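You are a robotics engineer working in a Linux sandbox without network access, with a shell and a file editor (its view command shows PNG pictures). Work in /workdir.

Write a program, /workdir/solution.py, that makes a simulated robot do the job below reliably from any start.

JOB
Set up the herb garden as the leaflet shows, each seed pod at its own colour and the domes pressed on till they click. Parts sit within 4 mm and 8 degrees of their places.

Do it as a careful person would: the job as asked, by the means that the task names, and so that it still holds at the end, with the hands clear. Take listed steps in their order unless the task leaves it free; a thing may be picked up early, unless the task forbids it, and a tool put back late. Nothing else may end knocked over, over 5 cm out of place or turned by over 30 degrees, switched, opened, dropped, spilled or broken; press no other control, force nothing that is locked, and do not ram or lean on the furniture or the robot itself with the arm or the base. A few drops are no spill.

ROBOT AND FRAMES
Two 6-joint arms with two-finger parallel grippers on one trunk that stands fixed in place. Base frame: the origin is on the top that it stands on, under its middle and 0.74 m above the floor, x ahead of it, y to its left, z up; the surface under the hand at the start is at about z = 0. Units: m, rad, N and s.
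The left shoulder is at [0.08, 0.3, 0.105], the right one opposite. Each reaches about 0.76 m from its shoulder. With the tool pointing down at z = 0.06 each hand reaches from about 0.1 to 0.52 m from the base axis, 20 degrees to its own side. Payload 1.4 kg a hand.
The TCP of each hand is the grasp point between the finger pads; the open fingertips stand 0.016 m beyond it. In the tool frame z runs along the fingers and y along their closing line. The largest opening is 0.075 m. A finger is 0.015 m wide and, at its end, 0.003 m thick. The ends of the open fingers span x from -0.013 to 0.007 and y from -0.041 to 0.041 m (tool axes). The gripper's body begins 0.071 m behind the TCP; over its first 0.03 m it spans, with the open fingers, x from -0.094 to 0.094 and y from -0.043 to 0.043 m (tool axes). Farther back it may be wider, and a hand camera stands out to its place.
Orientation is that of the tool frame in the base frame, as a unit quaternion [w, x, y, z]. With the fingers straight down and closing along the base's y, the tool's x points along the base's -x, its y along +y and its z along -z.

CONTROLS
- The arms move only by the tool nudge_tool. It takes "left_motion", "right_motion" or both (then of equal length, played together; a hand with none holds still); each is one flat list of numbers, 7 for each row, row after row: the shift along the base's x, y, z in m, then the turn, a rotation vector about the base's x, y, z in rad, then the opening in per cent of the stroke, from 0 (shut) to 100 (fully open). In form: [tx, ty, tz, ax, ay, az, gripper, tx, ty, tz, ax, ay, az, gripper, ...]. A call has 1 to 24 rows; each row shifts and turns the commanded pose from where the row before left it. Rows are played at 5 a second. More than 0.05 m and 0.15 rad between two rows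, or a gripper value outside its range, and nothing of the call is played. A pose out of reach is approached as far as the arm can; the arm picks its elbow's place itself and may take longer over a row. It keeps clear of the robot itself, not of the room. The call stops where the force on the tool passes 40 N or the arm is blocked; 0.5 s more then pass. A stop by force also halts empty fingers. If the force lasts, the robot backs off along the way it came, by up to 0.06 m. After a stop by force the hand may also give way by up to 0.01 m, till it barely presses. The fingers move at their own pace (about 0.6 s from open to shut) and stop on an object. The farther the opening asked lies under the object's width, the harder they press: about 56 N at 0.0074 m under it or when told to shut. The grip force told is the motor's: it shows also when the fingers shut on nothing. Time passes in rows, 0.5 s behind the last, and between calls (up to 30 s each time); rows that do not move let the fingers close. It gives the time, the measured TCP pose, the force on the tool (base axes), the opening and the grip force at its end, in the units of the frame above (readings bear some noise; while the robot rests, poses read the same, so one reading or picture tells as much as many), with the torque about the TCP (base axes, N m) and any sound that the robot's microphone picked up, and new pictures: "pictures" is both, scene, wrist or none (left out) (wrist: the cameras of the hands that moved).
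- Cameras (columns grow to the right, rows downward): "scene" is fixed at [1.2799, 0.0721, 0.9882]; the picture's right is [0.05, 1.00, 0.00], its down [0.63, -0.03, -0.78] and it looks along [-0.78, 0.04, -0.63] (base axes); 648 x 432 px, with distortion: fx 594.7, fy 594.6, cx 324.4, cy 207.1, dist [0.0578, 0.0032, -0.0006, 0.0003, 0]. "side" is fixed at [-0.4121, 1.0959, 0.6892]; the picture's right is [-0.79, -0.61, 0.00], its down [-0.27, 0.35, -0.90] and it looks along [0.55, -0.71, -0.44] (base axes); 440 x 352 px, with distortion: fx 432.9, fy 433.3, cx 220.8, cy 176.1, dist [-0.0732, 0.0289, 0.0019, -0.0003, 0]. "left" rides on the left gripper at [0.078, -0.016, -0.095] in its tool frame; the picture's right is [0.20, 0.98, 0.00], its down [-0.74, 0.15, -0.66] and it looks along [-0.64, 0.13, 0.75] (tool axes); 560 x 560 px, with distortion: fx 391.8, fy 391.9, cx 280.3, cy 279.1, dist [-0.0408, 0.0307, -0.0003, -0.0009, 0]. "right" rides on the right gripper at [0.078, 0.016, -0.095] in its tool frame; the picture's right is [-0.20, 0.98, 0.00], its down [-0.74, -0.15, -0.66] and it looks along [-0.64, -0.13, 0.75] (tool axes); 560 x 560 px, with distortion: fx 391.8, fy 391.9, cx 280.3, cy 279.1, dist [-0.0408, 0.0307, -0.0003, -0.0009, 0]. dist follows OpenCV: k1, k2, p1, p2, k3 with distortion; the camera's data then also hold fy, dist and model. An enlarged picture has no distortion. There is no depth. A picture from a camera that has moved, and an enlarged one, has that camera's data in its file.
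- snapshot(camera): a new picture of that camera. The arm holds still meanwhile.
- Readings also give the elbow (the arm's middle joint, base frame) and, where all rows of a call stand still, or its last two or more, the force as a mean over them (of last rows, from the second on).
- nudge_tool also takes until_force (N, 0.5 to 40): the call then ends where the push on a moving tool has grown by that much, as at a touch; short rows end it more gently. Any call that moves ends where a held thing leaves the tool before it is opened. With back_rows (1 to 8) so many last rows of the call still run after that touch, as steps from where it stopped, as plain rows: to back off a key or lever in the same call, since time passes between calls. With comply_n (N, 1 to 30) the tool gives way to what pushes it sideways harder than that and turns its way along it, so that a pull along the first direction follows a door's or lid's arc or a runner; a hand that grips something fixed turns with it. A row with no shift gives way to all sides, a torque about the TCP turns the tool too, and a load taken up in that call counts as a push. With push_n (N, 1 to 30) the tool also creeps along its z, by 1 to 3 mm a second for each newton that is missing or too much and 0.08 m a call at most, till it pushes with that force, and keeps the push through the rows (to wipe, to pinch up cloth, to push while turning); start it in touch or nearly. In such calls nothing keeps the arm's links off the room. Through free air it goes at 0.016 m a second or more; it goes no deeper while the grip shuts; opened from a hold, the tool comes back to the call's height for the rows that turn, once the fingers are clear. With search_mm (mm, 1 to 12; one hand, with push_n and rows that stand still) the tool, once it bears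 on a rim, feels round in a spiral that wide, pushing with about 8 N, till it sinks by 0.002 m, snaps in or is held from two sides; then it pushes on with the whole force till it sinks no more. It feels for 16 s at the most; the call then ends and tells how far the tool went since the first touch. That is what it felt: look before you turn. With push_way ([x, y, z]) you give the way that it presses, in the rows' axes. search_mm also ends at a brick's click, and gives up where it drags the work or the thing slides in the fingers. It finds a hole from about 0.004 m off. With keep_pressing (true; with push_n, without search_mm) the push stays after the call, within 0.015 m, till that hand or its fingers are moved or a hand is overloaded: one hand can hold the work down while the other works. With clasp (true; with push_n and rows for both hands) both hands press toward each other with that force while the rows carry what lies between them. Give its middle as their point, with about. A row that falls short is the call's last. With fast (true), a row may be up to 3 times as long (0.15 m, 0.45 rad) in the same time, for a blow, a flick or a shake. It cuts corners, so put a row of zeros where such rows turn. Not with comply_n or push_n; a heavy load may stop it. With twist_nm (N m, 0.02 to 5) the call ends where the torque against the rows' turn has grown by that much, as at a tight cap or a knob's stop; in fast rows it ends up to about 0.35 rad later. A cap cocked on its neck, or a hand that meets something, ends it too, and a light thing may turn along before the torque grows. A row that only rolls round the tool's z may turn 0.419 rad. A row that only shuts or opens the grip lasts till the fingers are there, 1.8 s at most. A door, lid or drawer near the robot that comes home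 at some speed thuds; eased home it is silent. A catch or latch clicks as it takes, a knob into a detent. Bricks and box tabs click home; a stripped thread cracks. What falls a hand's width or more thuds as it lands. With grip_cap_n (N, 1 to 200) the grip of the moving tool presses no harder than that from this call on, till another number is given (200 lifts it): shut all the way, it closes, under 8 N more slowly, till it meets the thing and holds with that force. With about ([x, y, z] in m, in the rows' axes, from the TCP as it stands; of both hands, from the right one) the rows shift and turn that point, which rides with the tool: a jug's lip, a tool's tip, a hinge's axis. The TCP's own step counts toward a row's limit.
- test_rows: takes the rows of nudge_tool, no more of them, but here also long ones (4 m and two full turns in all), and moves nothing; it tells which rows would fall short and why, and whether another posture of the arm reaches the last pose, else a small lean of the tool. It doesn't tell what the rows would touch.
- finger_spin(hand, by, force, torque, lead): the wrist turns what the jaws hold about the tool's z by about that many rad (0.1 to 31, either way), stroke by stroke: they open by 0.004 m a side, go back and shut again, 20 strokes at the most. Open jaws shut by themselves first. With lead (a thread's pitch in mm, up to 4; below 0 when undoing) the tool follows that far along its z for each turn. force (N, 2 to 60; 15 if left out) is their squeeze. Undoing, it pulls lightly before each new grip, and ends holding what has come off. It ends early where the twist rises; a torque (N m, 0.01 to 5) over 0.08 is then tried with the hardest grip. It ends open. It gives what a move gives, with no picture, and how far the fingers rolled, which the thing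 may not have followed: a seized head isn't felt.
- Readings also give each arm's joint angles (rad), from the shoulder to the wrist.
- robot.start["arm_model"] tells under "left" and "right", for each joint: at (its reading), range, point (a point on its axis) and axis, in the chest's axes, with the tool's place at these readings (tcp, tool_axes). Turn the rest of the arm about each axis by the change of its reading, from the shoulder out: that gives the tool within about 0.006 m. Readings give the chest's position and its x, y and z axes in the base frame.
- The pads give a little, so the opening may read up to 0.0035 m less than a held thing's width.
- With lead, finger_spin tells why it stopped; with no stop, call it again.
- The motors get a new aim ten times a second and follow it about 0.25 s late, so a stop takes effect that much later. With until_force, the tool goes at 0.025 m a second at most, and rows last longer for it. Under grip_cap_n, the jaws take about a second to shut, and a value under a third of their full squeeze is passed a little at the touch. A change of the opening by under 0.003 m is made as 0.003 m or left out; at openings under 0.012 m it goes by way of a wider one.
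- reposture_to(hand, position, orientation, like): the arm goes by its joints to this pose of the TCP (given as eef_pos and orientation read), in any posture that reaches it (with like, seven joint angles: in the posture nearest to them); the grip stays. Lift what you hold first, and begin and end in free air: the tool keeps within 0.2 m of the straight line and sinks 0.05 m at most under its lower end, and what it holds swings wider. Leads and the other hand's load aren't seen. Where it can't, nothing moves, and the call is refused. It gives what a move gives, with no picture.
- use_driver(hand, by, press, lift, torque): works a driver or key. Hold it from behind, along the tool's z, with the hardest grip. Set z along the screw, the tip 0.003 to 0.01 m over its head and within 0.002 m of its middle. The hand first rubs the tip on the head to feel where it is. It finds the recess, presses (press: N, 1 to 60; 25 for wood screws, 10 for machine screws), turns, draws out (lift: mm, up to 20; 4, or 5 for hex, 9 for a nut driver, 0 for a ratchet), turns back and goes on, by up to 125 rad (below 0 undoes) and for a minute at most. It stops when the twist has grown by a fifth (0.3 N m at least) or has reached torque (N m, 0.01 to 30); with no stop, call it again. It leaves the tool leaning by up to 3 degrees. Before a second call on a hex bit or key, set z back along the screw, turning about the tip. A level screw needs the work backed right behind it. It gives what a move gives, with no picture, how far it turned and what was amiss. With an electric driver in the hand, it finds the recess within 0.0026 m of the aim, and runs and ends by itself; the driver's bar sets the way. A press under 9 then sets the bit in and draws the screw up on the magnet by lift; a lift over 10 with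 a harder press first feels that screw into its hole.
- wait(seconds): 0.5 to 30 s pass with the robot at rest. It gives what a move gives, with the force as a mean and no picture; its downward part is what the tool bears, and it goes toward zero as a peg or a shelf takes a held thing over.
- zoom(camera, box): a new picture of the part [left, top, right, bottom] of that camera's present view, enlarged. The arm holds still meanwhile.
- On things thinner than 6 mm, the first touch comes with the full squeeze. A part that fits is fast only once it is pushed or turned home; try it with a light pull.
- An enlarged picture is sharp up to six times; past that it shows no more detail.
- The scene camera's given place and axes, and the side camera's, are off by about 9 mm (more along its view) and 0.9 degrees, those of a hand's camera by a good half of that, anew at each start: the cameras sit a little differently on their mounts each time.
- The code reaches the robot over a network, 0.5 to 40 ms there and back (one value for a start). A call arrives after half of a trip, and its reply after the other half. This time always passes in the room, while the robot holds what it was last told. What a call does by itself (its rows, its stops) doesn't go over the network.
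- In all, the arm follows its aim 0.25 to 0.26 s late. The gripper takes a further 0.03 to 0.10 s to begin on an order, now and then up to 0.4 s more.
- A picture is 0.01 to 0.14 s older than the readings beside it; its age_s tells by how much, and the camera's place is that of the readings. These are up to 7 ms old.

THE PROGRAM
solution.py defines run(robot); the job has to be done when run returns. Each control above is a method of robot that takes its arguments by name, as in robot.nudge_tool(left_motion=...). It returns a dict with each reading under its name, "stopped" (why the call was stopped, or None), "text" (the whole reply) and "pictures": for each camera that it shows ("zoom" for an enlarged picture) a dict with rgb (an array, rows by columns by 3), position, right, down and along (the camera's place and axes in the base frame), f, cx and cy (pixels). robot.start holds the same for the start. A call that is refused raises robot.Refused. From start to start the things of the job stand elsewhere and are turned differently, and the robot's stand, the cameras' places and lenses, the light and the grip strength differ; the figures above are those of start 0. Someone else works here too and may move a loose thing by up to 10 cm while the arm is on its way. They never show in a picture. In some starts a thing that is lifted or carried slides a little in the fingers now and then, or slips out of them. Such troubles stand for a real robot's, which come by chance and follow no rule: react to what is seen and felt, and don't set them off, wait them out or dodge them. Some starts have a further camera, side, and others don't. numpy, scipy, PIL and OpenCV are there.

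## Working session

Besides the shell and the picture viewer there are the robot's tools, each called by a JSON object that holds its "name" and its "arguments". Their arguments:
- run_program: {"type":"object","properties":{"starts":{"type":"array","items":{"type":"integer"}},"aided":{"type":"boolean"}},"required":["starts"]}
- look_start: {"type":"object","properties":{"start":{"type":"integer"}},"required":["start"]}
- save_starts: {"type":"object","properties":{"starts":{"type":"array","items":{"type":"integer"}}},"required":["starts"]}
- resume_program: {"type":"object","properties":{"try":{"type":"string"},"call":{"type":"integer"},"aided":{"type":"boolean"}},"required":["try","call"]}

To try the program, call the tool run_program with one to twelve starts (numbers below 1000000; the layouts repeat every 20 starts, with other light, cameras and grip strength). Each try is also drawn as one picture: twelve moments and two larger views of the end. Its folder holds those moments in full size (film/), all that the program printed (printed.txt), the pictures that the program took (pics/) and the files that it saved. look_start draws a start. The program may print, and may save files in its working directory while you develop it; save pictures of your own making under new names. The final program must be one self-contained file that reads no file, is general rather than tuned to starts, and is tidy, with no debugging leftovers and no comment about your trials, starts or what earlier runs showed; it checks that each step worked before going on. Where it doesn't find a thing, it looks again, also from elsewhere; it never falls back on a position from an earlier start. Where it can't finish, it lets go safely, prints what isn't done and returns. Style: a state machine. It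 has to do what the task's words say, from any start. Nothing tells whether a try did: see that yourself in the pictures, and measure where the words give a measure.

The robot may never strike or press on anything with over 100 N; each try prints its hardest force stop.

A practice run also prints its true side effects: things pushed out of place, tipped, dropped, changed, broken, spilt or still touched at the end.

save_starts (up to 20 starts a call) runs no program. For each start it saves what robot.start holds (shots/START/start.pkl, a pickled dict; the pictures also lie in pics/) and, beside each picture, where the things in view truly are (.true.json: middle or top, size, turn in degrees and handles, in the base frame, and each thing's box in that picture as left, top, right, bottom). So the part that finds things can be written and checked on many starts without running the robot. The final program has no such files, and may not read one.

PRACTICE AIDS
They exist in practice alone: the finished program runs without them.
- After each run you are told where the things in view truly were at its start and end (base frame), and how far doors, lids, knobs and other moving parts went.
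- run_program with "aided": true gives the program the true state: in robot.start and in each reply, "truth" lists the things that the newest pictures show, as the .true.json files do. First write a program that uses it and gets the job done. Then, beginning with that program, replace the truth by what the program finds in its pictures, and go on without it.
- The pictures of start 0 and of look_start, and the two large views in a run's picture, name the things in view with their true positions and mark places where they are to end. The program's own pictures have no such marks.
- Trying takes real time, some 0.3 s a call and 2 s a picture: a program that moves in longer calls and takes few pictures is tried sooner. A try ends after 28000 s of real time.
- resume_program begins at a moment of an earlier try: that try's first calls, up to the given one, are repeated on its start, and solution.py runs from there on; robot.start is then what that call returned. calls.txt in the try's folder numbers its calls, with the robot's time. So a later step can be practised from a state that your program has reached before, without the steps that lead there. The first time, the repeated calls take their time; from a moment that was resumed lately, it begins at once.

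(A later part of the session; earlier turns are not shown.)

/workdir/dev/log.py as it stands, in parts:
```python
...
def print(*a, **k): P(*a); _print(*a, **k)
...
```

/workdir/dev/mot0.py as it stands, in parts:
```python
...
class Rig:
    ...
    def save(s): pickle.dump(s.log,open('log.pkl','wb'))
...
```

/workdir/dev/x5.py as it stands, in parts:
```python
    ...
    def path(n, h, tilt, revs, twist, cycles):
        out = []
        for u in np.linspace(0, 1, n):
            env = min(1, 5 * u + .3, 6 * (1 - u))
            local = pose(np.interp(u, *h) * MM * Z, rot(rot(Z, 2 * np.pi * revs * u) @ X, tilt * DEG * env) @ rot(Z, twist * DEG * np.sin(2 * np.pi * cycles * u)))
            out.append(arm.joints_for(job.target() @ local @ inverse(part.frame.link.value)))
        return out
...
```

{"name": "run_program", "arguments": {"starts": [301,302,303,304,305,307]}}

```text
start 301: the program ran to its end; ended at 1177 s after 730 calls; force stops 0; side effects: none; picture: runs/046_start301/film.png
truly, at the start (base frame, m): herb garden tank middle [0.324, 0.176, 0.053], turned -89.0 degrees; water pump middle [0.463, -0.06, 0.043], turned -90.0 degrees; growing deck middle [0.318, 0.411, 0.03], turned 1.0 degrees; water gauge middle [0.463, -0.15, 0.039], turned -90.0 degrees; net pot middle [0.385, -0.042, 0.033], turned -90.0 degrees; basil seed pod middle [0.309, -0.166, 0.036], turned -90.0 degrees; net pot middle [0.385, -0.104, 0.033], turned -90.0 degrees; thyme seed pod middle [0.309, -0.042, 0.036], turned -90.0 degrees; net pot middle [0.385, -0.166, 0.033], turned -90.0 degrees; dill seed pod middle [0.309, -0.228, 0.036], turned -90.0 degrees; net pot middle [0.385, -0.228, 0.033], turned -90.0 degrees; chive seed pod middle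 [0.309, -0.104, 0.036], turned -90.0 degrees; lamp post middle [0.463, -0.228, 0.077], turned -90.0 degrees; grow lamp middle [0.316, 0.545, 0.033], turned -179.0 degrees; pod dome middle [0.235, -0.042, 0.037], turned -90.0 degrees; pod dome middle [0.235, -0.104, 0.037], turned -90.0 degrees
truly, at the end (base frame, m): herb garden tank middle [0.324, 0.175, 0.053], turned -89.0 degrees; water pump middle [0.336, 0.239, 0.036], turned -89.0 degrees; growing deck middle [0.311, 0.174, 0.08], turned -89.0 degrees; water gauge middle [0.343, 0.09, 0.057], turned -38.0 degrees; net pot middle [0.294, 0.271, 0.059], turned -88.0 degrees; basil seed pod middle [0.294, 0.27, 0.066], turned -30.0 degrees; net pot middle [0.294, 0.206, 0.059], turned -57.0 degrees; thyme seed pod middle [0.293, 0.206, 0.066], turned -46.0 degrees; net pot middle [0.295, 0.141, 0.059], turned -59.0 degrees; dill seed pod middle [0.295, 0.141, 0.066], turned -48.0 degrees; net pot middle [0.297, 0.077, 0.059], turned -27.0 degrees; chive seed pod middle [0.297, 0.078, 0.066], turned -76.0 degrees; lamp post middle [0.381, 0.176, 0.138], turned -89.0 degrees; grow lamp middle [0.33, 0.175, 0.197], turned -89.0 degrees; pod dome middle [0.294, 0.271, 0.097], turned -30.0 degrees; pod dome middle [0.294, 0.206, 0.097], turned -75.0 degrees
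The herb garden is set up.

start 302: the program ran to its end; ended at 1189 s after 731 calls; force stops 0; side effects: none; picture: runs/046_start302/film.png
truly, at the start (base frame, m): herb garden tank middle [0.312, 0.165, 0.053], turned -92.0 degrees; water pump middle [0.463, -0.06, 0.043], turned -90.0 degrees; growing deck middle [0.338, 0.409, 0.03], turned 8.0 degrees; water gauge middle [0.463, -0.15, 0.039], turned -90.0 degrees; net pot middle [0.385, -0.042, 0.033], turned -90.0 degrees; basil seed pod middle [0.309, -0.166, 0.036], turned -90.0 degrees; net pot middle [0.385, -0.104, 0.033], turned -90.0 degrees; thyme seed pod middle [0.309, -0.042, 0.036], turned -90.0 degrees; net pot middle [0.385, -0.166, 0.033], turned -90.0 degrees; dill seed pod middle [0.309, -0.228, 0.036], turned -90.0 degrees; net pot middle [0.385, -0.228, 0.033], turned -90.0 degrees; chive seed pod middle [0.309, -0.104, 0.036], turned -90.0 degrees; lamp post middle [0.463, -0.228, 0.077], turned -90.0 degrees; grow lamp middle [0.32, 0.543, 0.033], turned -172.0 degrees; pod dome middle [0.235, -0.042, 0.037], turned -90.0 degrees; pod dome middle [0.235, -0.104, 0.037], turned -90.0 degrees
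truly, at the end (base frame, m): herb garden tank middle [0.312, 0.165, 0.053], turned -92.0 degrees; growing deck middle [0.298, 0.164, 0.08], turned -92.0 degrees; water gauge middle [0.326, 0.079, 0.057], turned -123.0 degrees; net pot middle [0.285, 0.26, 0.059], turned -91.0 degrees; basil seed pod middle [0.286, 0.259, 0.066], turned -46.0 degrees; net pot middle [0.283, 0.196, 0.059], turned -76.0 degrees; thyme seed pod middle [0.282, 0.196, 0.066], turned -62.0 degrees; net pot middle [0.282, 0.132, 0.059], turned -77.0 degrees; dill seed pod middle [0.282, 0.133, 0.066], turned -49.0 degrees; net pot middle [0.281, 0.07, 0.059], turned -32.0 degrees; chive seed pod middle [0.28, 0.07, 0.066], turned -81.0 degrees; lamp post middle [0.368, 0.163, 0.138], turned -92.0 degrees; grow lamp middle [0.318, 0.165, 0.197], turned -92.0 degrees; pod dome middle [0.285, 0.26, 0.097], turned -63.0 degrees; pod dome middle [0.283, 0.196, 0.097], turned -77.0 degrees; pod dome middle [0.282, 0.132, 0.097], turned -76.0 degrees
The herb garden is set up.

start 303: the program ran to its end; ended at 1341 s after 852 calls; force stops 0; side effects: none; picture: runs/046_start303/film.png
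truly, at the start (base frame, m): herb garden tank middle [0.33, 0.153, 0.053], turned -92.0 degrees; water pump middle [0.463, -0.06, 0.043], turned -90.0 degrees; growing deck middle [0.317, 0.369, 0.03], turned 1.0 degrees; water gauge middle [0.463, -0.15, 0.039], turned -90.0 degrees; net pot middle [0.385, -0.042, 0.033], turned -90.0 degrees; basil seed pod middle [0.309, -0.166, 0.036], turned -90.0 degrees; net pot middle [0.385, -0.104, 0.033], turned -90.0 degrees; thyme seed pod middle [0.309, -0.042, 0.036], turned -90.0 degrees; net pot middle [0.385, -0.166, 0.033], turned -90.0 degrees; dill seed pod middle [0.309, -0.228, 0.036], turned -90.0 degrees; net pot middle [0.385, -0.228, 0.033], turned -90.0 degrees; chive seed pod middle [0.309, -0.104, 0.036], turned -90.0 degrees; lamp post middle [0.463, -0.228, 0.077], turned -90.0 degrees; grow lamp middle [0.316, 0.503, 0.033], turned -179.0 degrees; pod dome middle [0.235, -0.042, 0.037], turned -90.0 degrees; pod dome middle [0.235, -0.104, 0.037], turned -90.0 degrees
truly, at the end (base frame, m): herb garden tank middle [0.33, 0.153, 0.053], turned -92.0 degrees; water pump middle [0.346, 0.216, 0.036], turned -92.0 degrees; growing deck middle [0.317, 0.153, 0.08], turned -92.0 degrees; water gauge middle [0.345, 0.067, 0.057], turned -123.0 degrees; net pot middle [0.303, 0.248, 0.059], turned -25.0 degrees; basil seed pod middle [0.302, 0.249, 0.066], turned -61.0 degrees; net pot middle [0.3, 0.185, 0.059], turned -73.0 degrees; thyme seed pod middle [0.3, 0.184, 0.066], turned -50.0 degrees; net pot middle [0.3, 0.12, 0.059], turned -79.0 degrees; dill seed pod middle [0.299, 0.121, 0.066], turned -48.0 degrees; net pot middle [0.298, 0.057, 0.059], turned -33.0 degrees; chive seed pod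 middle [0.297, 0.057, 0.066], turned -82.0 degrees; lamp post middle [0.387, 0.151, 0.138], turned -92.0 degrees; grow lamp middle [0.336, 0.153, 0.197], turned -92.0 degrees; pod dome middle [0.303, 0.248, 0.097], turned -54.0 degrees; pod dome middle [0.3, 0.185, 0.097], turned -92.0 degrees
The herb garden is set up.

start 304: the program ran to its end; ended at 1161 s after 718 calls; force stops 0; side effects: none; picture: runs/046_start304/film.png
truly, at the start (base frame, m): herb garden tank middle [0.354, 0.159, 0.053], turned -91.0 degrees; water pump middle [0.463, -0.06, 0.043], turned -90.0 degrees; growing deck middle [0.321, 0.396, 0.03], turned -3.0 degrees; water gauge middle [0.463, -0.15, 0.039], turned -90.0 degrees; net pot middle [0.385, -0.042, 0.033], turned -90.0 degrees; basil seed pod middle [0.309, -0.166, 0.036], turned -90.0 degrees; net pot middle [0.385, -0.104, 0.033], turned -90.0 degrees; thyme seed pod middle [0.309, -0.042, 0.036], turned -90.0 degrees; net pot middle [0.385, -0.166, 0.033], turned -90.0 degrees; dill seed pod middle [0.309, -0.228, 0.036], turned -90.0 degrees; net pot middle [0.385, -0.228, 0.033], turned -90.0 degrees; chive seed pod middle [0.309, -0.104, 0.036], turned -90.0 degrees; lamp post middle [0.463, -0.228, 0.077], turned -90.0 degrees; grow lamp middle [0.328, 0.53, 0.033], turned 177.0 degrees; pod dome middle [0.235, -0.042, 0.037], turned -90.0 degrees; pod dome middle [0.235, -0.104, 0.037], turned -90.0 degrees
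truly, at the end (base frame, m): herb garden tank middle [0.354, 0.159, 0.053], turned -91.0 degrees; water pump middle [0.369, 0.222, 0.036], turned -91.0 degrees; growing deck middle [0.339, 0.16, 0.08], turned -91.0 degrees; water gauge middle [0.367, 0.074, 0.057], turned -39.0 degrees; net pot middle [0.325, 0.257, 0.059], turned -14.0 degrees; basil seed pod middle [0.325, 0.257, 0.066], turned -33.0 degrees; net pot middle [0.324, 0.193, 0.059], turned -56.0 degrees; thyme seed pod middle [0.323, 0.193, 0.066], turned -52.0 degrees; net pot middle [0.322, 0.127, 0.059], turned -64.0 degrees; dill seed pod middle [0.321, 0.126, 0.066], turned -64.0 degrees; net pot middle [0.32, 0.065, 0.059], turned -47.0 degrees; chive seed pod middle [0.319, 0.065, 0.066], turned -81.0 degrees; lamp post middle [0.411, 0.158, 0.138], turned -91.0 degrees; grow lamp middle [0.36, 0.159, 0.197], turned -91.0 degrees; pod dome middle [0.325, 0.257, 0.097], turned -61.0 degrees; pod dome middle [0.324, 0.193, 0.097], turned -76.0 degrees
The herb garden is set up.

start 305: the program ran to its end; ended at 1575 s after 1037 calls; force stops 0; side effects: none; picture: runs/046_start305/film.png
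truly, at the start (base frame, m): herb garden tank middle [0.32, 0.162, 0.053], turned -82.0 degrees; water pump middle [0.463, -0.06, 0.043], turned -90.0 degrees; growing deck middle [0.335, 0.398, 0.03], turned 3.0 degrees; water gauge middle [0.463, -0.15, 0.039], turned -90.0 degrees; net pot middle [0.385, -0.042, 0.033], turned -90.0 degrees; basil seed pod middle [0.309, -0.166, 0.036], turned -90.0 degrees; net pot middle [0.385, -0.104, 0.033], turned -90.0 degrees; thyme seed pod middle [0.309, -0.042, 0.036], turned -90.0 degrees; net pot middle [0.385, -0.166, 0.033], turned -90.0 degrees; dill seed pod middle [0.309, -0.228, 0.036], turned -90.0 degrees; net pot middle [0.385, -0.228, 0.033], turned -90.0 degrees; chive seed pod middle [0.309, -0.104, 0.036], turned -90.0 degrees; lamp post middle [0.463, -0.228, 0.077], turned -90.0 degrees; grow lamp middle [0.327, 0.532, 0.033], turned -177.0 degrees; pod dome middle [0.235, -0.042, 0.037], turned -90.0 degrees; pod dome middle [0.235, -0.104, 0.037], turned -90.0 degrees
truly, at the end (base frame, m): herb garden tank middle [0.32, 0.162, 0.053], turned -82.0 degrees; water pump middle [0.324, 0.227, 0.036], turned -81.0 degrees; growing deck middle [0.306, 0.16, 0.08], turned -82.0 degrees; water gauge middle [0.348, 0.081, 0.057], turned -36.0 degrees; net pot middle [0.278, 0.252, 0.059], turned -70.0 degrees; basil seed pod middle [0.277, 0.251, 0.066], turned -34.0 degrees; net pot middle [0.284, 0.188, 0.059], turned -53.0 degrees; thyme seed pod middle [0.283, 0.187, 0.066], turned -53.0 degrees; net pot middle [0.294, 0.126, 0.059], turned -84.0 degrees; dill seed pod middle [0.293, 0.127, 0.066], turned -52.0 degrees; net pot middle [0.304, 0.063, 0.059], turned -51.0 degrees; chive seed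 pod middle [0.304, 0.063, 0.066], turned -73.0 degrees; lamp post middle [0.376, 0.171, 0.138], turned -82.0 degrees; grow lamp middle [0.326, 0.164, 0.197], turned -82.0 degrees; pod dome middle [0.278, 0.252, 0.097], turned -11.0 degrees; pod dome middle [0.284, 0.188, 0.097], turned 10.0 degrees
The herb garden is set up.

start 307: the program ran to its end; ended at 1112 s after 690 calls; force stops 0; side effects: none; picture: runs/046_start307/film.png
truly, at the start (base frame, m): herb garden tank middle [0.349, 0.16, 0.053], turned -90.0 degrees; water pump middle [0.463, -0.06, 0.043], turned -90.0 degrees; growing deck middle [0.325, 0.407, 0.03], turned 2.0 degrees; water gauge middle [0.463, -0.15, 0.039], turned -90.0 degrees; net pot middle [0.385, -0.042, 0.033], turned -90.0 degrees; basil seed pod middle [0.309, -0.166, 0.036], turned -90.0 degrees; net pot middle [0.385, -0.104, 0.033], turned -90.0 degrees; thyme seed pod middle [0.309, -0.042, 0.036], turned -90.0 degrees; net pot middle [0.385, -0.166, 0.033], turned -90.0 degrees; dill seed pod middle [0.309, -0.228, 0.036], turned -90.0 degrees; net pot middle [0.385, -0.228, 0.033], turned -90.0 degrees; chive seed pod middle [0.309, -0.104, 0.036], turned -90.0 degrees; lamp post middle [0.463, -0.228, 0.077], turned -90.0 degrees; grow lamp middle [0.32, 0.541, 0.033], turned -178.0 degrees; pod dome middle [0.235, -0.042, 0.037], turned -90.0 degrees; pod dome middle [0.235, -0.104, 0.037], turned -90.0 degrees
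truly, at the end (base frame, m): herb garden tank middle [0.349, 0.16, 0.053], turned -90.0 degrees; water pump middle [0.363, 0.223, 0.036], turned -90.0 degrees; growing deck middle [0.335, 0.159, 0.08], turned -90.0 degrees; water gauge middle [0.367, 0.074, 0.057], turned -74.0 degrees; net pot middle [0.319, 0.254, 0.059], turned -88.0 degrees; basil seed pod middle [0.318, 0.253, 0.066], turned -44.0 degrees; net pot middle [0.319, 0.19, 0.059], turned -73.0 degrees; thyme seed pod middle [0.318, 0.189, 0.066], turned -45.0 degrees; net pot middle [0.319, 0.126, 0.059], turned -59.0 degrees; dill seed pod middle [0.319, 0.127, 0.066], turned -44.0 degrees; net pot middle [0.319, 0.062, 0.059], turned -29.0 degrees; chive seed pod middle [0.319, 0.063, 0.066], turned -74.0 degrees; lamp post middle [0.406, 0.16, 0.138], turned -90.0 degrees; grow lamp middle [0.355, 0.16, 0.197], turned -90.0 degrees; pod dome middle [0.319, 0.254, 0.097], turned -59.0 degrees; pod dome middle [0.319, 0.19, 0.097], turned -45.0 degrees
The herb garden is set up.
```

```bash
cd /workdir && ls runs | grep 046 && ls runs/046_start301 runs/046_start301/film && for s in 301 302 303 304 305 307; do echo == $s; cat runs/046_start$s/printed.txt | head -20; done; cmp solution.py <(cat src/*.py) && echo same
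```

```text
046_start301
046_start302
046_start303
046_start304
046_start305
046_start307
runs/046_start301:
calls.txt
film
film.png
pics
printed.txt
solution.py

runs/046_start301/film:
00_0s.png
01_34s.png
02_111s.png
03_141s.png
04_201s.png
05_286s.png
06_399s.png
07_551s.png
08_770s.png
09_902s.png
10_1058s.png
11_1177s.png
== 301
The herb garden is set up.
== 302
The herb garden is set up.
== 303
The herb garden is set up.
== 304
The herb garden is set up.
== 305
The herb garden is set up.
== 307
The herb garden is set up.
same
```

View /workdir/runs/046_start305/film.png

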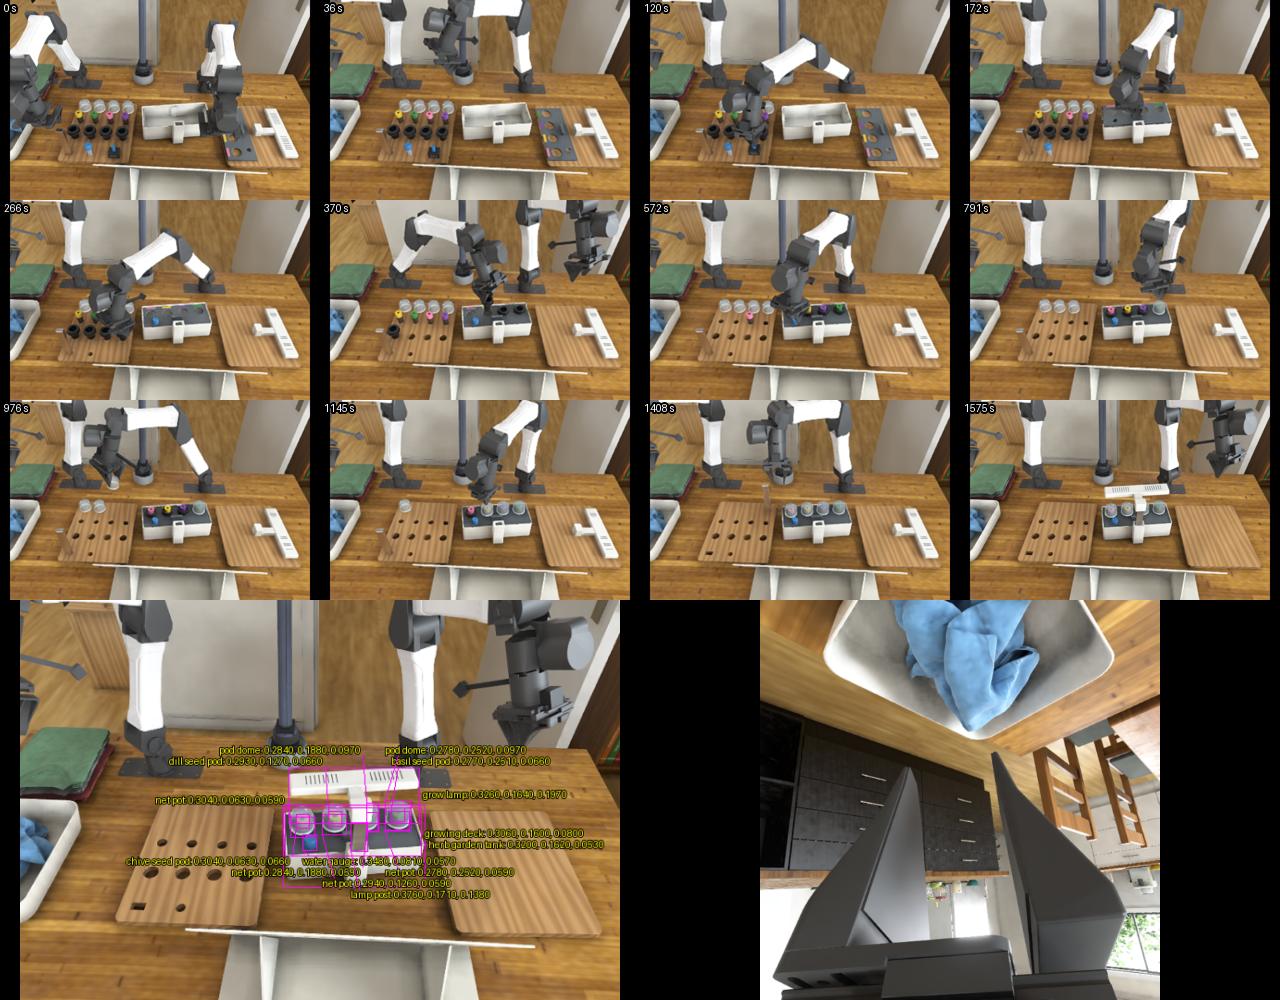

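```bash
cd /workdir && head -5 runs/046_start305/calls.txt | cut -c1-300; for s in 301 302 303 304 305 307; do echo "$s clicks: $(grep -c -i click runs/046_start$s/calls.txt) thud: $(grep -c -i thud runs/046_start$s/calls.txt)"; done
python - <<'E'
from PIL import Image
import glob
ims=[]
for s in (301,302,303,304,305,307):
    f=sorted(glob.glob(f'/workdir/runs/046_start{s}/film/11_*'))[0]
    im=Image.open(f).convert('RGB'); print(im.size)
    w,h=im.size
    ims.append(im.crop((int(w*.15),int(h*.3),int(w*.95),int(h*.9))).resize((780,390),Image.LANCZOS))
o=Image.new('RGB',(1560,1170))
for i,im in enumerate(ims): o.paste(im,((i%2)*780,(i//2)*390))
o.save('/workdir/ends_046.png')
E
```

```text
1 2.2 s nudge_tool
2 5.1 s nudge_tool
3 5.1 s snapshot
4 7.5 s nudge_tool
5 10.4 s nudge_tool
301 clicks: 0 thud: 0
302 clicks: 0 thud: 0
303 clicks: 0 thud: 0
304 clicks: 0 thud: 0
305 clicks: 0 thud: 0
307 clicks: 0 thud: 0
(640, 400)
(640, 400)
(640, 400)
(640, 400)
(640, 400)
(640, 400)
```

{"name": "run_program", "arguments": {"starts": [308,309,311,313,314,335]}}

```text
start 308: the program ran to its end; ended at 1195 s after 718 calls; force stops 0; side effects: none; picture: runs/047_start308/film.png
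truly, at the start (base frame, m): herb garden tank middle [0.34, 0.167, 0.053], turned -99.0 degrees; water pump middle [0.463, -0.06, 0.043], turned -90.0 degrees; growing deck middle [0.306, 0.405, 0.03], turned -3.0 degrees; water gauge middle [0.463, -0.15, 0.039], turned -90.0 degrees; net pot middle [0.385, -0.042, 0.033], turned -90.0 degrees; basil seed pod middle [0.309, -0.166, 0.036], turned -90.0 degrees; net pot middle [0.385, -0.104, 0.033], turned -90.0 degrees; thyme seed pod middle [0.309, -0.042, 0.036], turned -90.0 degrees; net pot middle [0.385, -0.166, 0.033], turned -90.0 degrees; dill seed pod middle [0.309, -0.228, 0.036], turned -90.0 degrees; net pot middle [0.385, -0.228, 0.033], turned -90.0 degrees; chive seed pod middle [0.309, -0.104, 0.036], turned -90.0 degrees; lamp post middle [0.463, -0.228, 0.077], turned -90.0 degrees; grow lamp middle [0.313, 0.539, 0.033], turned 177.0 degrees; pod dome middle [0.235, -0.042, 0.037], turned -90.0 degrees; pod dome middle [0.235, -0.104, 0.037], turned -90.0 degrees
truly, at the end (base frame, m): herb garden tank middle [0.341, 0.167, 0.053], turned -99.0 degrees; water pump middle [0.364, 0.228, 0.036], turned -99.0 degrees; growing deck middle [0.327, 0.169, 0.08], turned -99.0 degrees; water gauge middle [0.345, 0.081, 0.057], turned -131.0 degrees; net pot middle [0.326, 0.268, 0.059], turned -23.0 degrees; basil seed pod middle [0.326, 0.269, 0.066], turned -46.0 degrees; net pot middle [0.316, 0.202, 0.059], turned -70.0 degrees; thyme seed pod middle [0.315, 0.202, 0.066], turned -57.0 degrees; net pot middle [0.308, 0.14, 0.059], turned -69.0 degrees; dill seed pod middle [0.308, 0.14, 0.066], turned -41.0 degrees; net pot middle [0.298, 0.076, 0.059], turned -41.0 degrees; chive seed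 pod middle [0.297, 0.076, 0.066], turned -76.0 degrees; lamp post middle [0.396, 0.158, 0.138], turned -99.0 degrees; grow lamp middle [0.346, 0.166, 0.197], turned -99.0 degrees; pod dome middle [0.326, 0.268, 0.097], turned -39.0 degrees; pod dome middle [0.316, 0.202, 0.097], turned -84.0 degrees
The herb garden is set up.

start 309: the program ran to its end; ended at 1136 s after 719 calls; force stops 0; side effects: none; picture: runs/047_start309/film.png
truly, at the start (base frame, m): herb garden tank middle [0.319, 0.155, 0.053], turned -86.0 degrees; water pump middle [0.463, -0.06, 0.043], turned -90.0 degrees; growing deck middle [0.327, 0.39, 0.03], turned 2.0 degrees; water gauge middle [0.463, -0.15, 0.039], turned -90.0 degrees; net pot middle [0.385, -0.042, 0.033], turned -90.0 degrees; basil seed pod middle [0.309, -0.166, 0.036], turned -90.0 degrees; net pot middle [0.385, -0.104, 0.033], turned -90.0 degrees; thyme seed pod middle [0.309, -0.042, 0.036], turned -90.0 degrees; net pot middle [0.385, -0.166, 0.033], turned -90.0 degrees; dill seed pod middle [0.309, -0.228, 0.036], turned -90.0 degrees; net pot middle [0.385, -0.228, 0.033], turned -90.0 degrees; chive seed pod middle [0.309, -0.104, 0.036], turned -90.0 degrees; lamp post middle [0.463, -0.228, 0.077], turned -90.0 degrees; grow lamp middle [0.324, 0.525, 0.033], turned -178.0 degrees; pod dome middle [0.235, -0.042, 0.037], turned -90.0 degrees; pod dome middle [0.235, -0.104, 0.037], turned -90.0 degrees
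truly, at the end (base frame, m): herb garden tank middle [0.319, 0.155, 0.053], turned -86.0 degrees; water pump middle [0.328, 0.22, 0.036], turned -85.0 degrees; growing deck middle [0.305, 0.154, 0.08], turned -86.0 degrees; water gauge middle [0.343, 0.07, 0.057], turned -85.0 degrees; net pot middle [0.282, 0.248, 0.059], turned -83.0 degrees; basil seed pod middle [0.281, 0.247, 0.066], turned -46.0 degrees; net pot middle [0.286, 0.183, 0.059], turned -67.0 degrees; thyme seed pod middle [0.286, 0.183, 0.066], turned -70.0 degrees; net pot middle [0.292, 0.12, 0.059], turned -66.0 degrees; dill seed pod middle [0.292, 0.12, 0.066], turned -35.0 degrees; net pot middle [0.296, 0.056, 0.059], turned -40.0 degrees; chive seed pod middle [0.296, 0.057, 0.066], turned -72.0 degrees; lamp post middle [0.375, 0.16, 0.138], turned -86.0 degrees; grow lamp middle [0.325, 0.156, 0.197], turned -86.0 degrees; pod dome middle [0.282, 0.248, 0.097], turned -55.0 degrees; pod dome middle [0.286, 0.183, 0.097], turned -70.0 degrees
The herb garden is set up.

start 311: the program ran to its end; ended at 1162 s after 719 calls; force stops 0; side effects: none; picture: runs/047_start311/film.png
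truly, at the start (base frame, m): herb garden tank middle [0.347, 0.162, 0.053], turned -97.0 degrees; water pump middle [0.463, -0.06, 0.043], turned -90.0 degrees; growing deck middle [0.327, 0.394, 0.03], turned 2.0 degrees; water gauge middle [0.463, -0.15, 0.039], turned -90.0 degrees; net pot middle [0.385, -0.042, 0.033], turned -90.0 degrees; basil seed pod middle [0.309, -0.166, 0.036], turned -90.0 degrees; net pot middle [0.385, -0.104, 0.033], turned -90.0 degrees; thyme seed pod middle [0.309, -0.042, 0.036], turned -90.0 degrees; net pot middle [0.385, -0.166, 0.033], turned -90.0 degrees; dill seed pod middle [0.309, -0.228, 0.036], turned -90.0 degrees; net pot middle [0.385, -0.228, 0.033], turned -90.0 degrees; chive seed pod middle [0.309, -0.104, 0.036], turned -90.0 degrees; lamp post middle [0.463, -0.228, 0.077], turned -90.0 degrees; grow lamp middle [0.323, 0.528, 0.033], turned -178.0 degrees; pod dome middle [0.235, -0.042, 0.037], turned -90.0 degrees; pod dome middle [0.235, -0.104, 0.037], turned -90.0 degrees
truly, at the end (base frame, m): herb garden tank middle [0.347, 0.162, 0.053], turned -97.0 degrees; water pump middle [0.369, 0.223, 0.036], turned -97.0 degrees; growing deck middle [0.334, 0.163, 0.08], turned -97.0 degrees; water gauge middle [0.355, 0.075, 0.057], turned -53.0 degrees; net pot middle [0.329, 0.259, 0.059], turned -23.0 degrees; basil seed pod middle [0.33, 0.259, 0.066], turned -41.0 degrees; net pot middle [0.321, 0.195, 0.059], turned -64.0 degrees; thyme seed pod middle [0.321, 0.194, 0.066], turned -58.0 degrees; net pot middle [0.315, 0.132, 0.059], turned -65.0 degrees; dill seed pod middle [0.314, 0.131, 0.066], turned -59.0 degrees; net pot middle [0.308, 0.069, 0.059], turned -37.0 degrees; chive seed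 pod middle [0.307, 0.07, 0.066], turned -70.0 degrees; lamp post middle [0.404, 0.155, 0.138], turned -97.0 degrees; grow lamp middle [0.353, 0.161, 0.197], turned -97.0 degrees; pod dome middle [0.329, 0.259, 0.097], turned -37.0 degrees; pod dome middle [0.321, 0.195, 0.097], turned -82.0 degrees
The herb garden is set up.

start 313: the program ran to its end; ended at 1491 s after 948 calls; force stops 0; side effects: none; picture: runs/047_start313/film.png
truly, at the start (base frame, m): herb garden tank middle [0.314, 0.177, 0.053], turned -90.0 degrees; water pump middle [0.463, -0.06, 0.043], turned -90.0 degrees; growing deck middle [0.315, 0.395, 0.03], turned -5.0 degrees; water gauge middle [0.463, -0.15, 0.039], turned -90.0 degrees; net pot middle [0.385, -0.042, 0.033], turned -90.0 degrees; basil seed pod middle [0.309, -0.166, 0.036], turned -90.0 degrees; net pot middle [0.385, -0.104, 0.033], turned -90.0 degrees; thyme seed pod middle [0.309, -0.042, 0.036], turned -90.0 degrees; net pot middle [0.385, -0.166, 0.033], turned -90.0 degrees; dill seed pod middle [0.309, -0.228, 0.036], turned -90.0 degrees; net pot middle [0.385, -0.228, 0.033], turned -90.0 degrees; chive seed pod middle [0.309, -0.104, 0.036], turned -90.0 degrees; lamp post middle [0.463, -0.228, 0.077], turned -90.0 degrees; grow lamp middle [0.325, 0.529, 0.033], turned 175.0 degrees; pod dome middle [0.235, -0.042, 0.037], turned -90.0 degrees; pod dome middle [0.235, -0.104, 0.037], turned -90.0 degrees
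truly, at the end (base frame, m): herb garden tank middle [0.314, 0.177, 0.053], turned -90.0 degrees; water pump middle [0.327, 0.241, 0.036], turned -89.0 degrees; growing deck middle [0.3, 0.178, 0.08], turned -90.0 degrees; water gauge middle [0.331, 0.094, 0.057], turned -44.0 degrees; net pot middle [0.284, 0.272, 0.059], turned -16.0 degrees; basil seed pod middle [0.284, 0.273, 0.066], turned -32.0 degrees; net pot middle [0.283, 0.208, 0.059], turned -58.0 degrees; thyme seed pod middle [0.282, 0.208, 0.066], turned -58.0 degrees; net pot middle [0.284, 0.146, 0.059], turned -57.0 degrees; dill seed pod middle [0.285, 0.147, 0.066], turned -47.0 degrees; net pot middle [0.284, 0.083, 0.059], turned -45.0 degrees; chive seed pod middle [0.283, 0.083, 0.066], turned -79.0 degrees; lamp post middle [0.371, 0.178, 0.138], turned -90.0 degrees; grow lamp middle [0.32, 0.178, 0.197], turned -90.0 degrees; pod dome middle [0.284, 0.272, 0.097], turned -61.0 degrees; pod dome middle [0.283, 0.208, 0.097], turned -73.0 degrees
The herb garden is set up.

start 314: the program ran to its end; ended at 1228 s after 743 calls; force stops 0; side effects: none; picture: runs/047_start314/film.png
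truly, at the start (base frame, m): herb garden tank middle [0.346, 0.149, 0.053], turned -92.0 degrees; water pump middle [0.463, -0.06, 0.043], turned -90.0 degrees; growing deck middle [0.324, 0.36, 0.03], turned 0.0 degrees; water gauge middle [0.463, -0.15, 0.039], turned -90.0 degrees; net pot middle [0.385, -0.042, 0.033], turned -90.0 degrees; basil seed pod middle [0.309, -0.166, 0.036], turned -90.0 degrees; net pot middle [0.385, -0.104, 0.033], turned -90.0 degrees; thyme seed pod middle [0.309, -0.042, 0.036], turned -90.0 degrees; net pot middle [0.385, -0.166, 0.033], turned -90.0 degrees; dill seed pod middle [0.309, -0.228, 0.036], turned -90.0 degrees; net pot middle [0.385, -0.228, 0.033], turned -90.0 degrees; chive seed pod middle [0.309, -0.104, 0.036], turned -90.0 degrees; lamp post middle [0.463, -0.228, 0.077], turned -90.0 degrees; grow lamp middle [0.325, 0.494, 0.033], turned 180.0 degrees; pod dome middle [0.235, -0.042, 0.037], turned -90.0 degrees; pod dome middle [0.235, -0.104, 0.037], turned -90.0 degrees
truly, at the end (base frame, m): herb garden tank middle [0.346, 0.149, 0.053], turned -92.0 degrees; water pump middle [0.361, 0.212, 0.036], turned -92.0 degrees; growing deck middle [0.333, 0.148, 0.08], turned -92.0 degrees; water gauge middle [0.362, 0.063, 0.057], turned -123.0 degrees; net pot middle [0.32, 0.245, 0.059], turned -98.0 degrees; basil seed pod middle [0.319, 0.245, 0.066], turned -22.0 degrees; net pot middle [0.318, 0.179, 0.059], turned -54.0 degrees; thyme seed pod middle [0.316, 0.179, 0.066], turned -61.0 degrees; net pot middle [0.317, 0.116, 0.059], turned -75.0 degrees; dill seed pod middle [0.318, 0.117, 0.066], turned -48.0 degrees; net pot middle [0.315, 0.054, 0.059], turned -31.0 degrees; chive seed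 pod middle [0.314, 0.054, 0.066], turned -78.0 degrees; lamp post middle [0.403, 0.147, 0.138], turned -92.0 degrees; grow lamp middle [0.352, 0.148, 0.197], turned -92.0 degrees; pod dome middle [0.32, 0.245, 0.097], turned -36.0 degrees; pod dome middle [0.318, 0.179, 0.097], turned -82.0 degrees
The herb garden is set up.

start 335: the program ran to its end; ended at 1361 s after 864 calls; force stops 0; side effects: none; picture: runs/047_start335/film.png
truly, at the start (base frame, m): herb garden tank middle [0.312, 0.158, 0.053], turned -89.0 degrees; water pump middle [0.463, -0.06, 0.043], turned -90.0 degrees; growing deck middle [0.324, 0.385, 0.03], turned 0.0 degrees; water gauge middle [0.463, -0.15, 0.039], turned -90.0 degrees; net pot middle [0.385, -0.042, 0.033], turned -90.0 degrees; basil seed pod middle [0.309, -0.166, 0.036], turned -90.0 degrees; net pot middle [0.385, -0.104, 0.033], turned -90.0 degrees; thyme seed pod middle [0.309, -0.042, 0.036], turned -90.0 degrees; net pot middle [0.385, -0.166, 0.033], turned -90.0 degrees; dill seed pod middle [0.309, -0.228, 0.036], turned -90.0 degrees; net pot middle [0.385, -0.228, 0.033], turned -90.0 degrees; chive seed pod middle [0.309, -0.104, 0.036], turned -90.0 degrees; lamp post middle [0.463, -0.228, 0.077], turned -90.0 degrees; grow lamp middle [0.324, 0.519, 0.033], turned -180.0 degrees; pod dome middle [0.235, -0.042, 0.037], turned -90.0 degrees; pod dome middle [0.235, -0.104, 0.037], turned -90.0 degrees
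truly, at the end (base frame, m): herb garden tank middle [0.312, 0.158, 0.053], turned -89.0 degrees; water pump middle [0.324, 0.222, 0.036], turned -89.0 degrees; growing deck middle [0.297, 0.157, 0.08], turned -89.0 degrees; water gauge middle [0.329, 0.073, 0.057], turned -120.0 degrees; net pot middle [0.28, 0.252, 0.059], turned -90.0 degrees; basil seed pod middle [0.279, 0.252, 0.066], turned -46.0 degrees; net pot middle [0.281, 0.188, 0.059], turned -73.0 degrees; thyme seed pod middle [0.281, 0.188, 0.066], turned -61.0 degrees; net pot middle [0.281, 0.124, 0.059], turned -60.0 degrees; dill seed pod middle [0.28, 0.124, 0.066], turned -33.0 degrees; net pot middle [0.283, 0.061, 0.059], turned -28.0 degrees; chive seed pod middle [0.282, 0.061, 0.066], turned -77.0 degrees; lamp post middle [0.368, 0.159, 0.138], turned -89.0 degrees; grow lamp middle [0.318, 0.159, 0.197], turned -89.0 degrees; pod dome middle [0.28, 0.252, 0.097], turned -44.0 degrees; pod dome middle [0.281, 0.188, 0.097], turned -75.0 degrees
The herb garden is set up.
```

```bash
cd /workdir && python - <<'E'
from PIL import Image, ImageDraw
import glob
for run,ss in (('046',(301,302,303,304,305,307)),('047',(308,309,311,313,314,335))):
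    ims=[]
    for s in ss:
        f=sorted(glob.glob(f'/workdir/runs/{run}_start{s}/film/11_*'))[0]
        im=Image.open(f).convert('RGB')
        im=im.crop((100,130,560,360)).resize((920,460),Image.LANCZOS)
        ImageDraw.Draw(im).text((4,4),str(s),fill=(255,255,0))
        ims.append(im)
    o=Image.new('RGB',(1840,1380))
    for i,im in enumerate(ims): o.paste(im,((i%2)*920,(i//2)*460))
    o.save(f'/workdir/ends_{run}.png')
E
ls runs/047_start313/pics | wc -l; ls runs/047_start313/pics | tail -12; cmp solution.py runs/047_start313/solution.py && cmp solution.py runs/046_start301/solution.py && echo same
```

```text
606
981_right.json
981_right.png
984_left.json
984_left.png
985_right.json
985_right.png
988_left.json
988_left.png
989_right.json
989_right.png
998_left.json
998_left.png
same
```

View /workdir/ends_046.png

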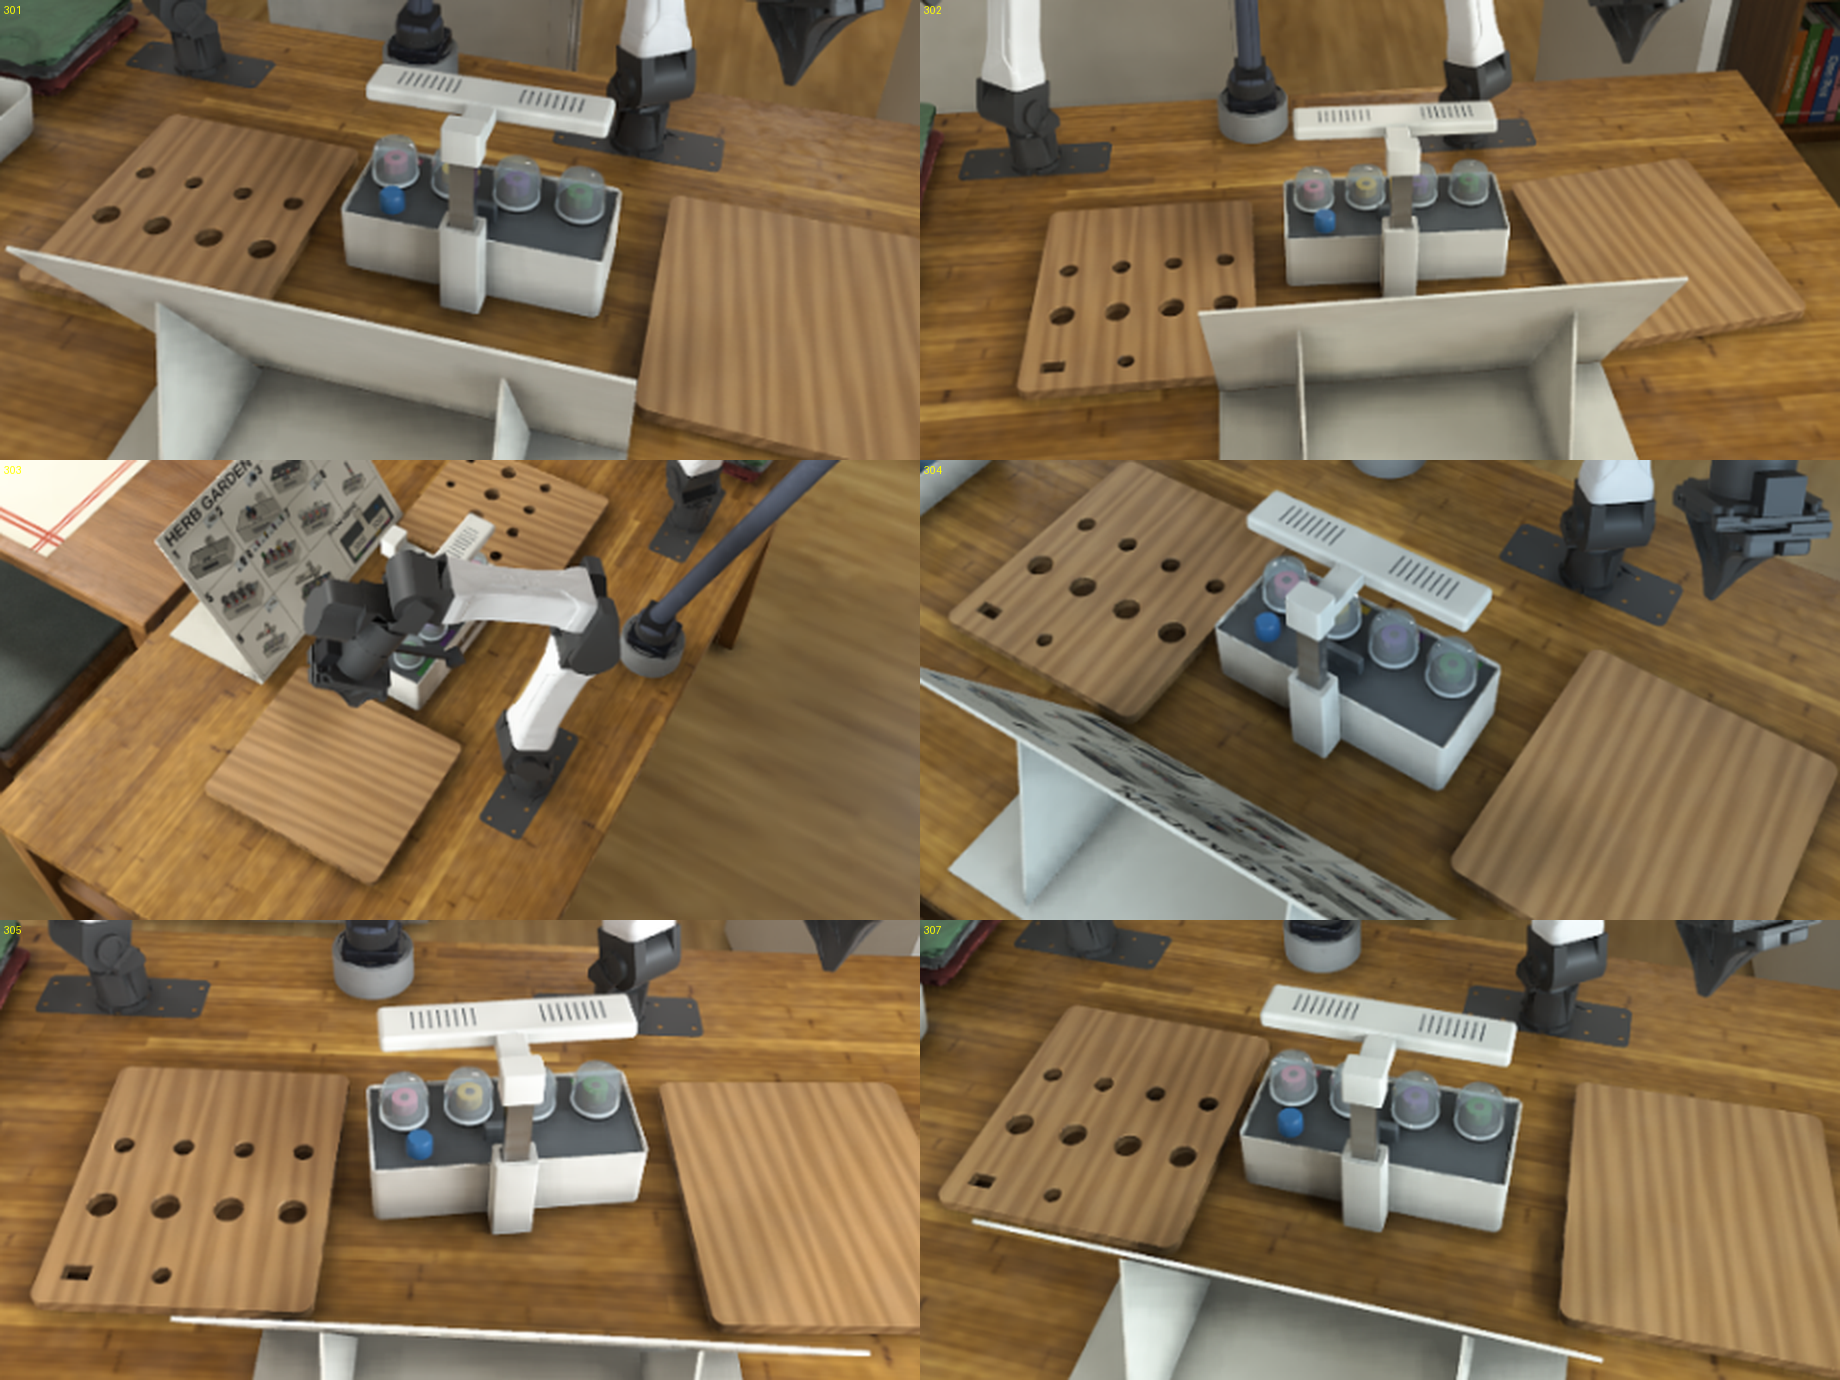

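View /workdir/ends_047.png

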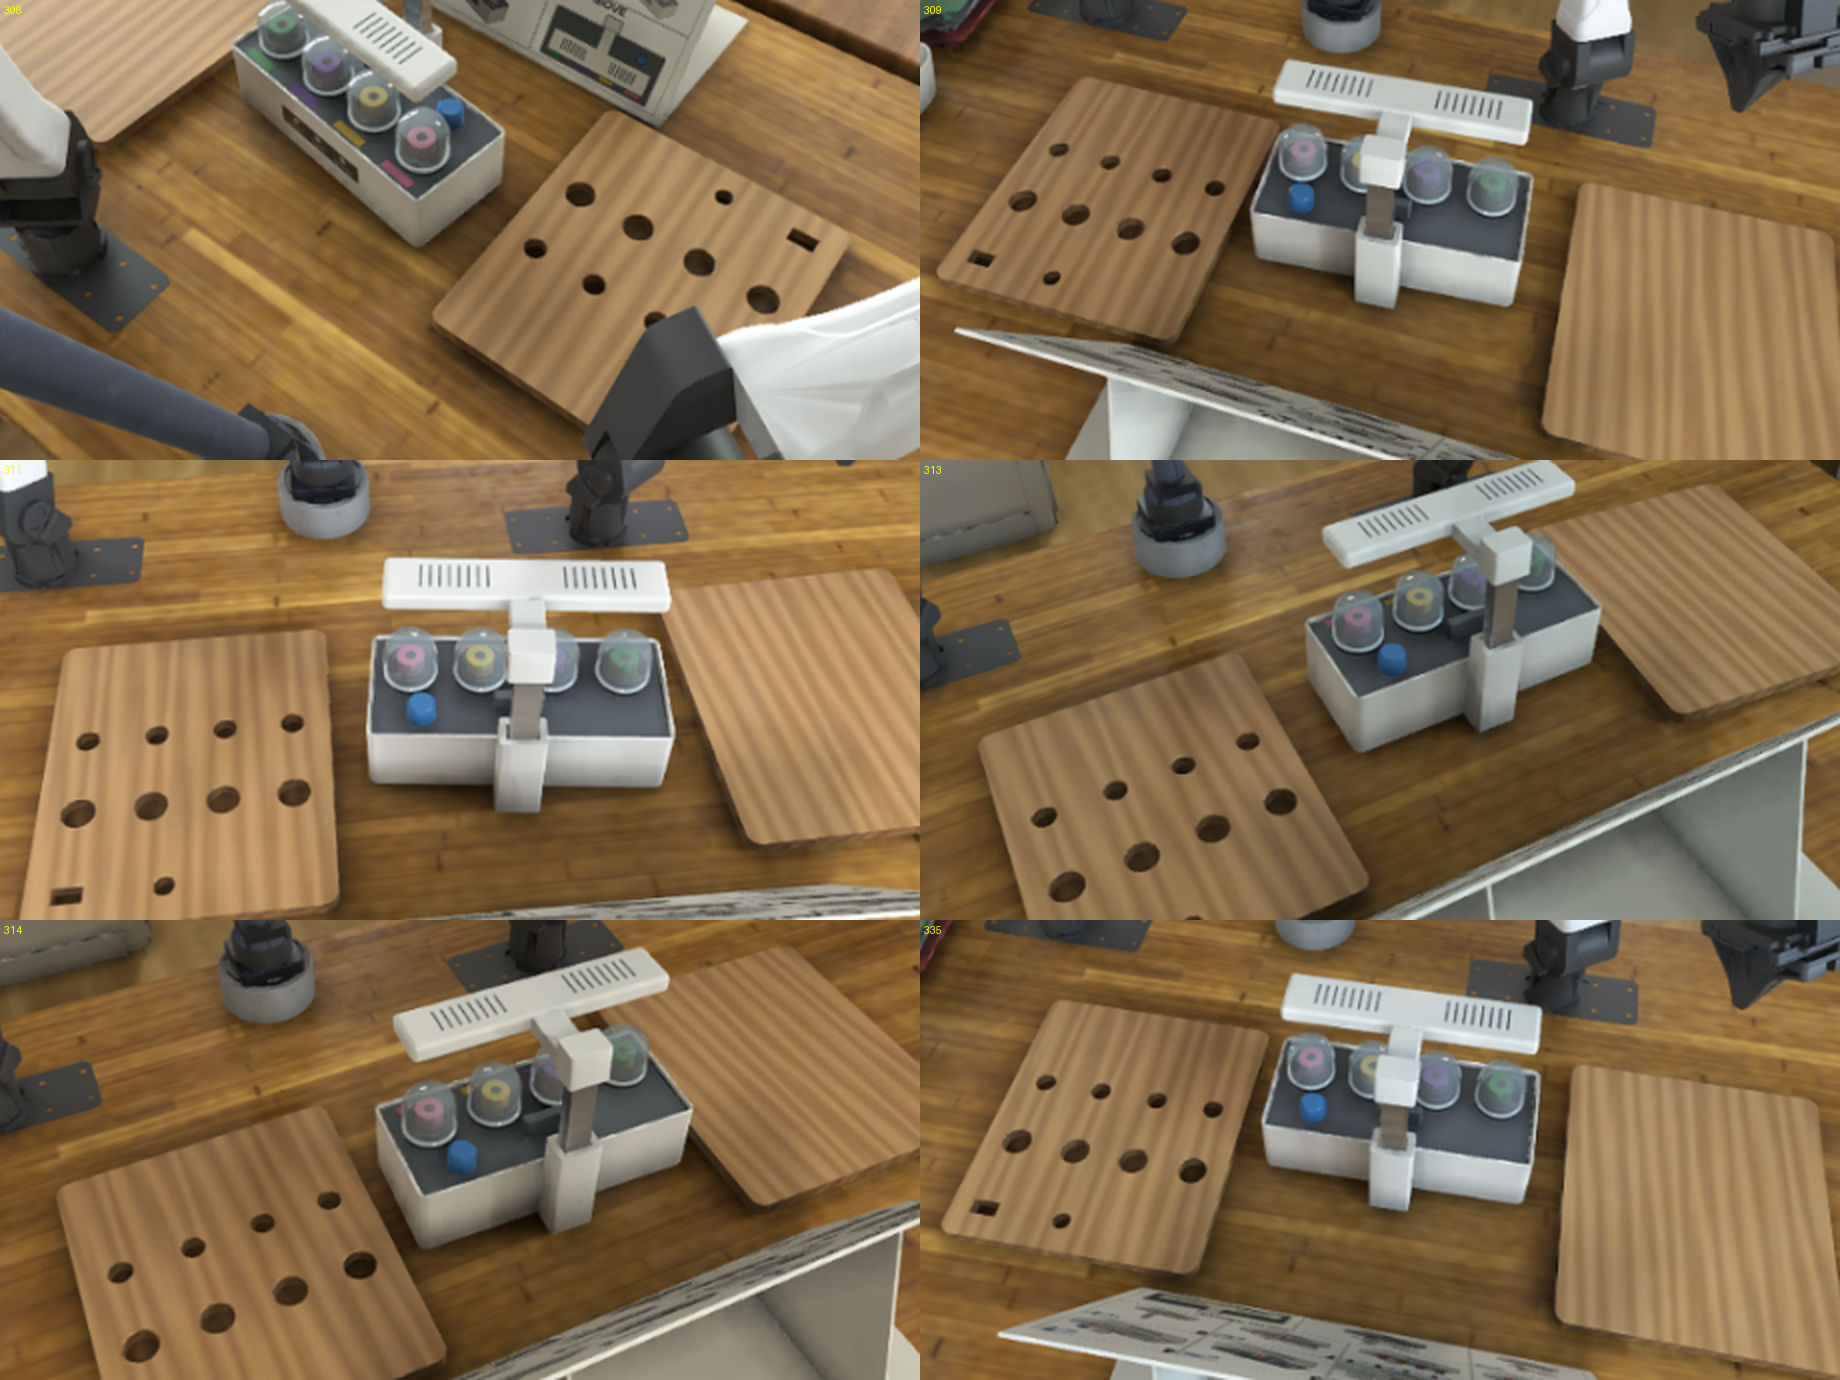

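```bash
cd /workdir && python - <<'E'
from PIL import Image, ImageDraw
import glob,os
fs=sorted(glob.glob('/workdir/runs/046_start303/pics/*_left.png'),key=lambda f:int(os.path.basename(f).split('_')[0]))[-6:]
o=Image.new('RGB',(1680,1120))
for i,f in enumerate(fs):
    im=Image.open(f).convert('RGB'); ImageDraw.Draw(im).text((4,4),os.path.basename(f),fill=(255,255,0))
    o.paste(im,((i%3)*560,(i//3)*560))
o.save('/workdir/last_303.png')
E
```

```text
(no output)
```

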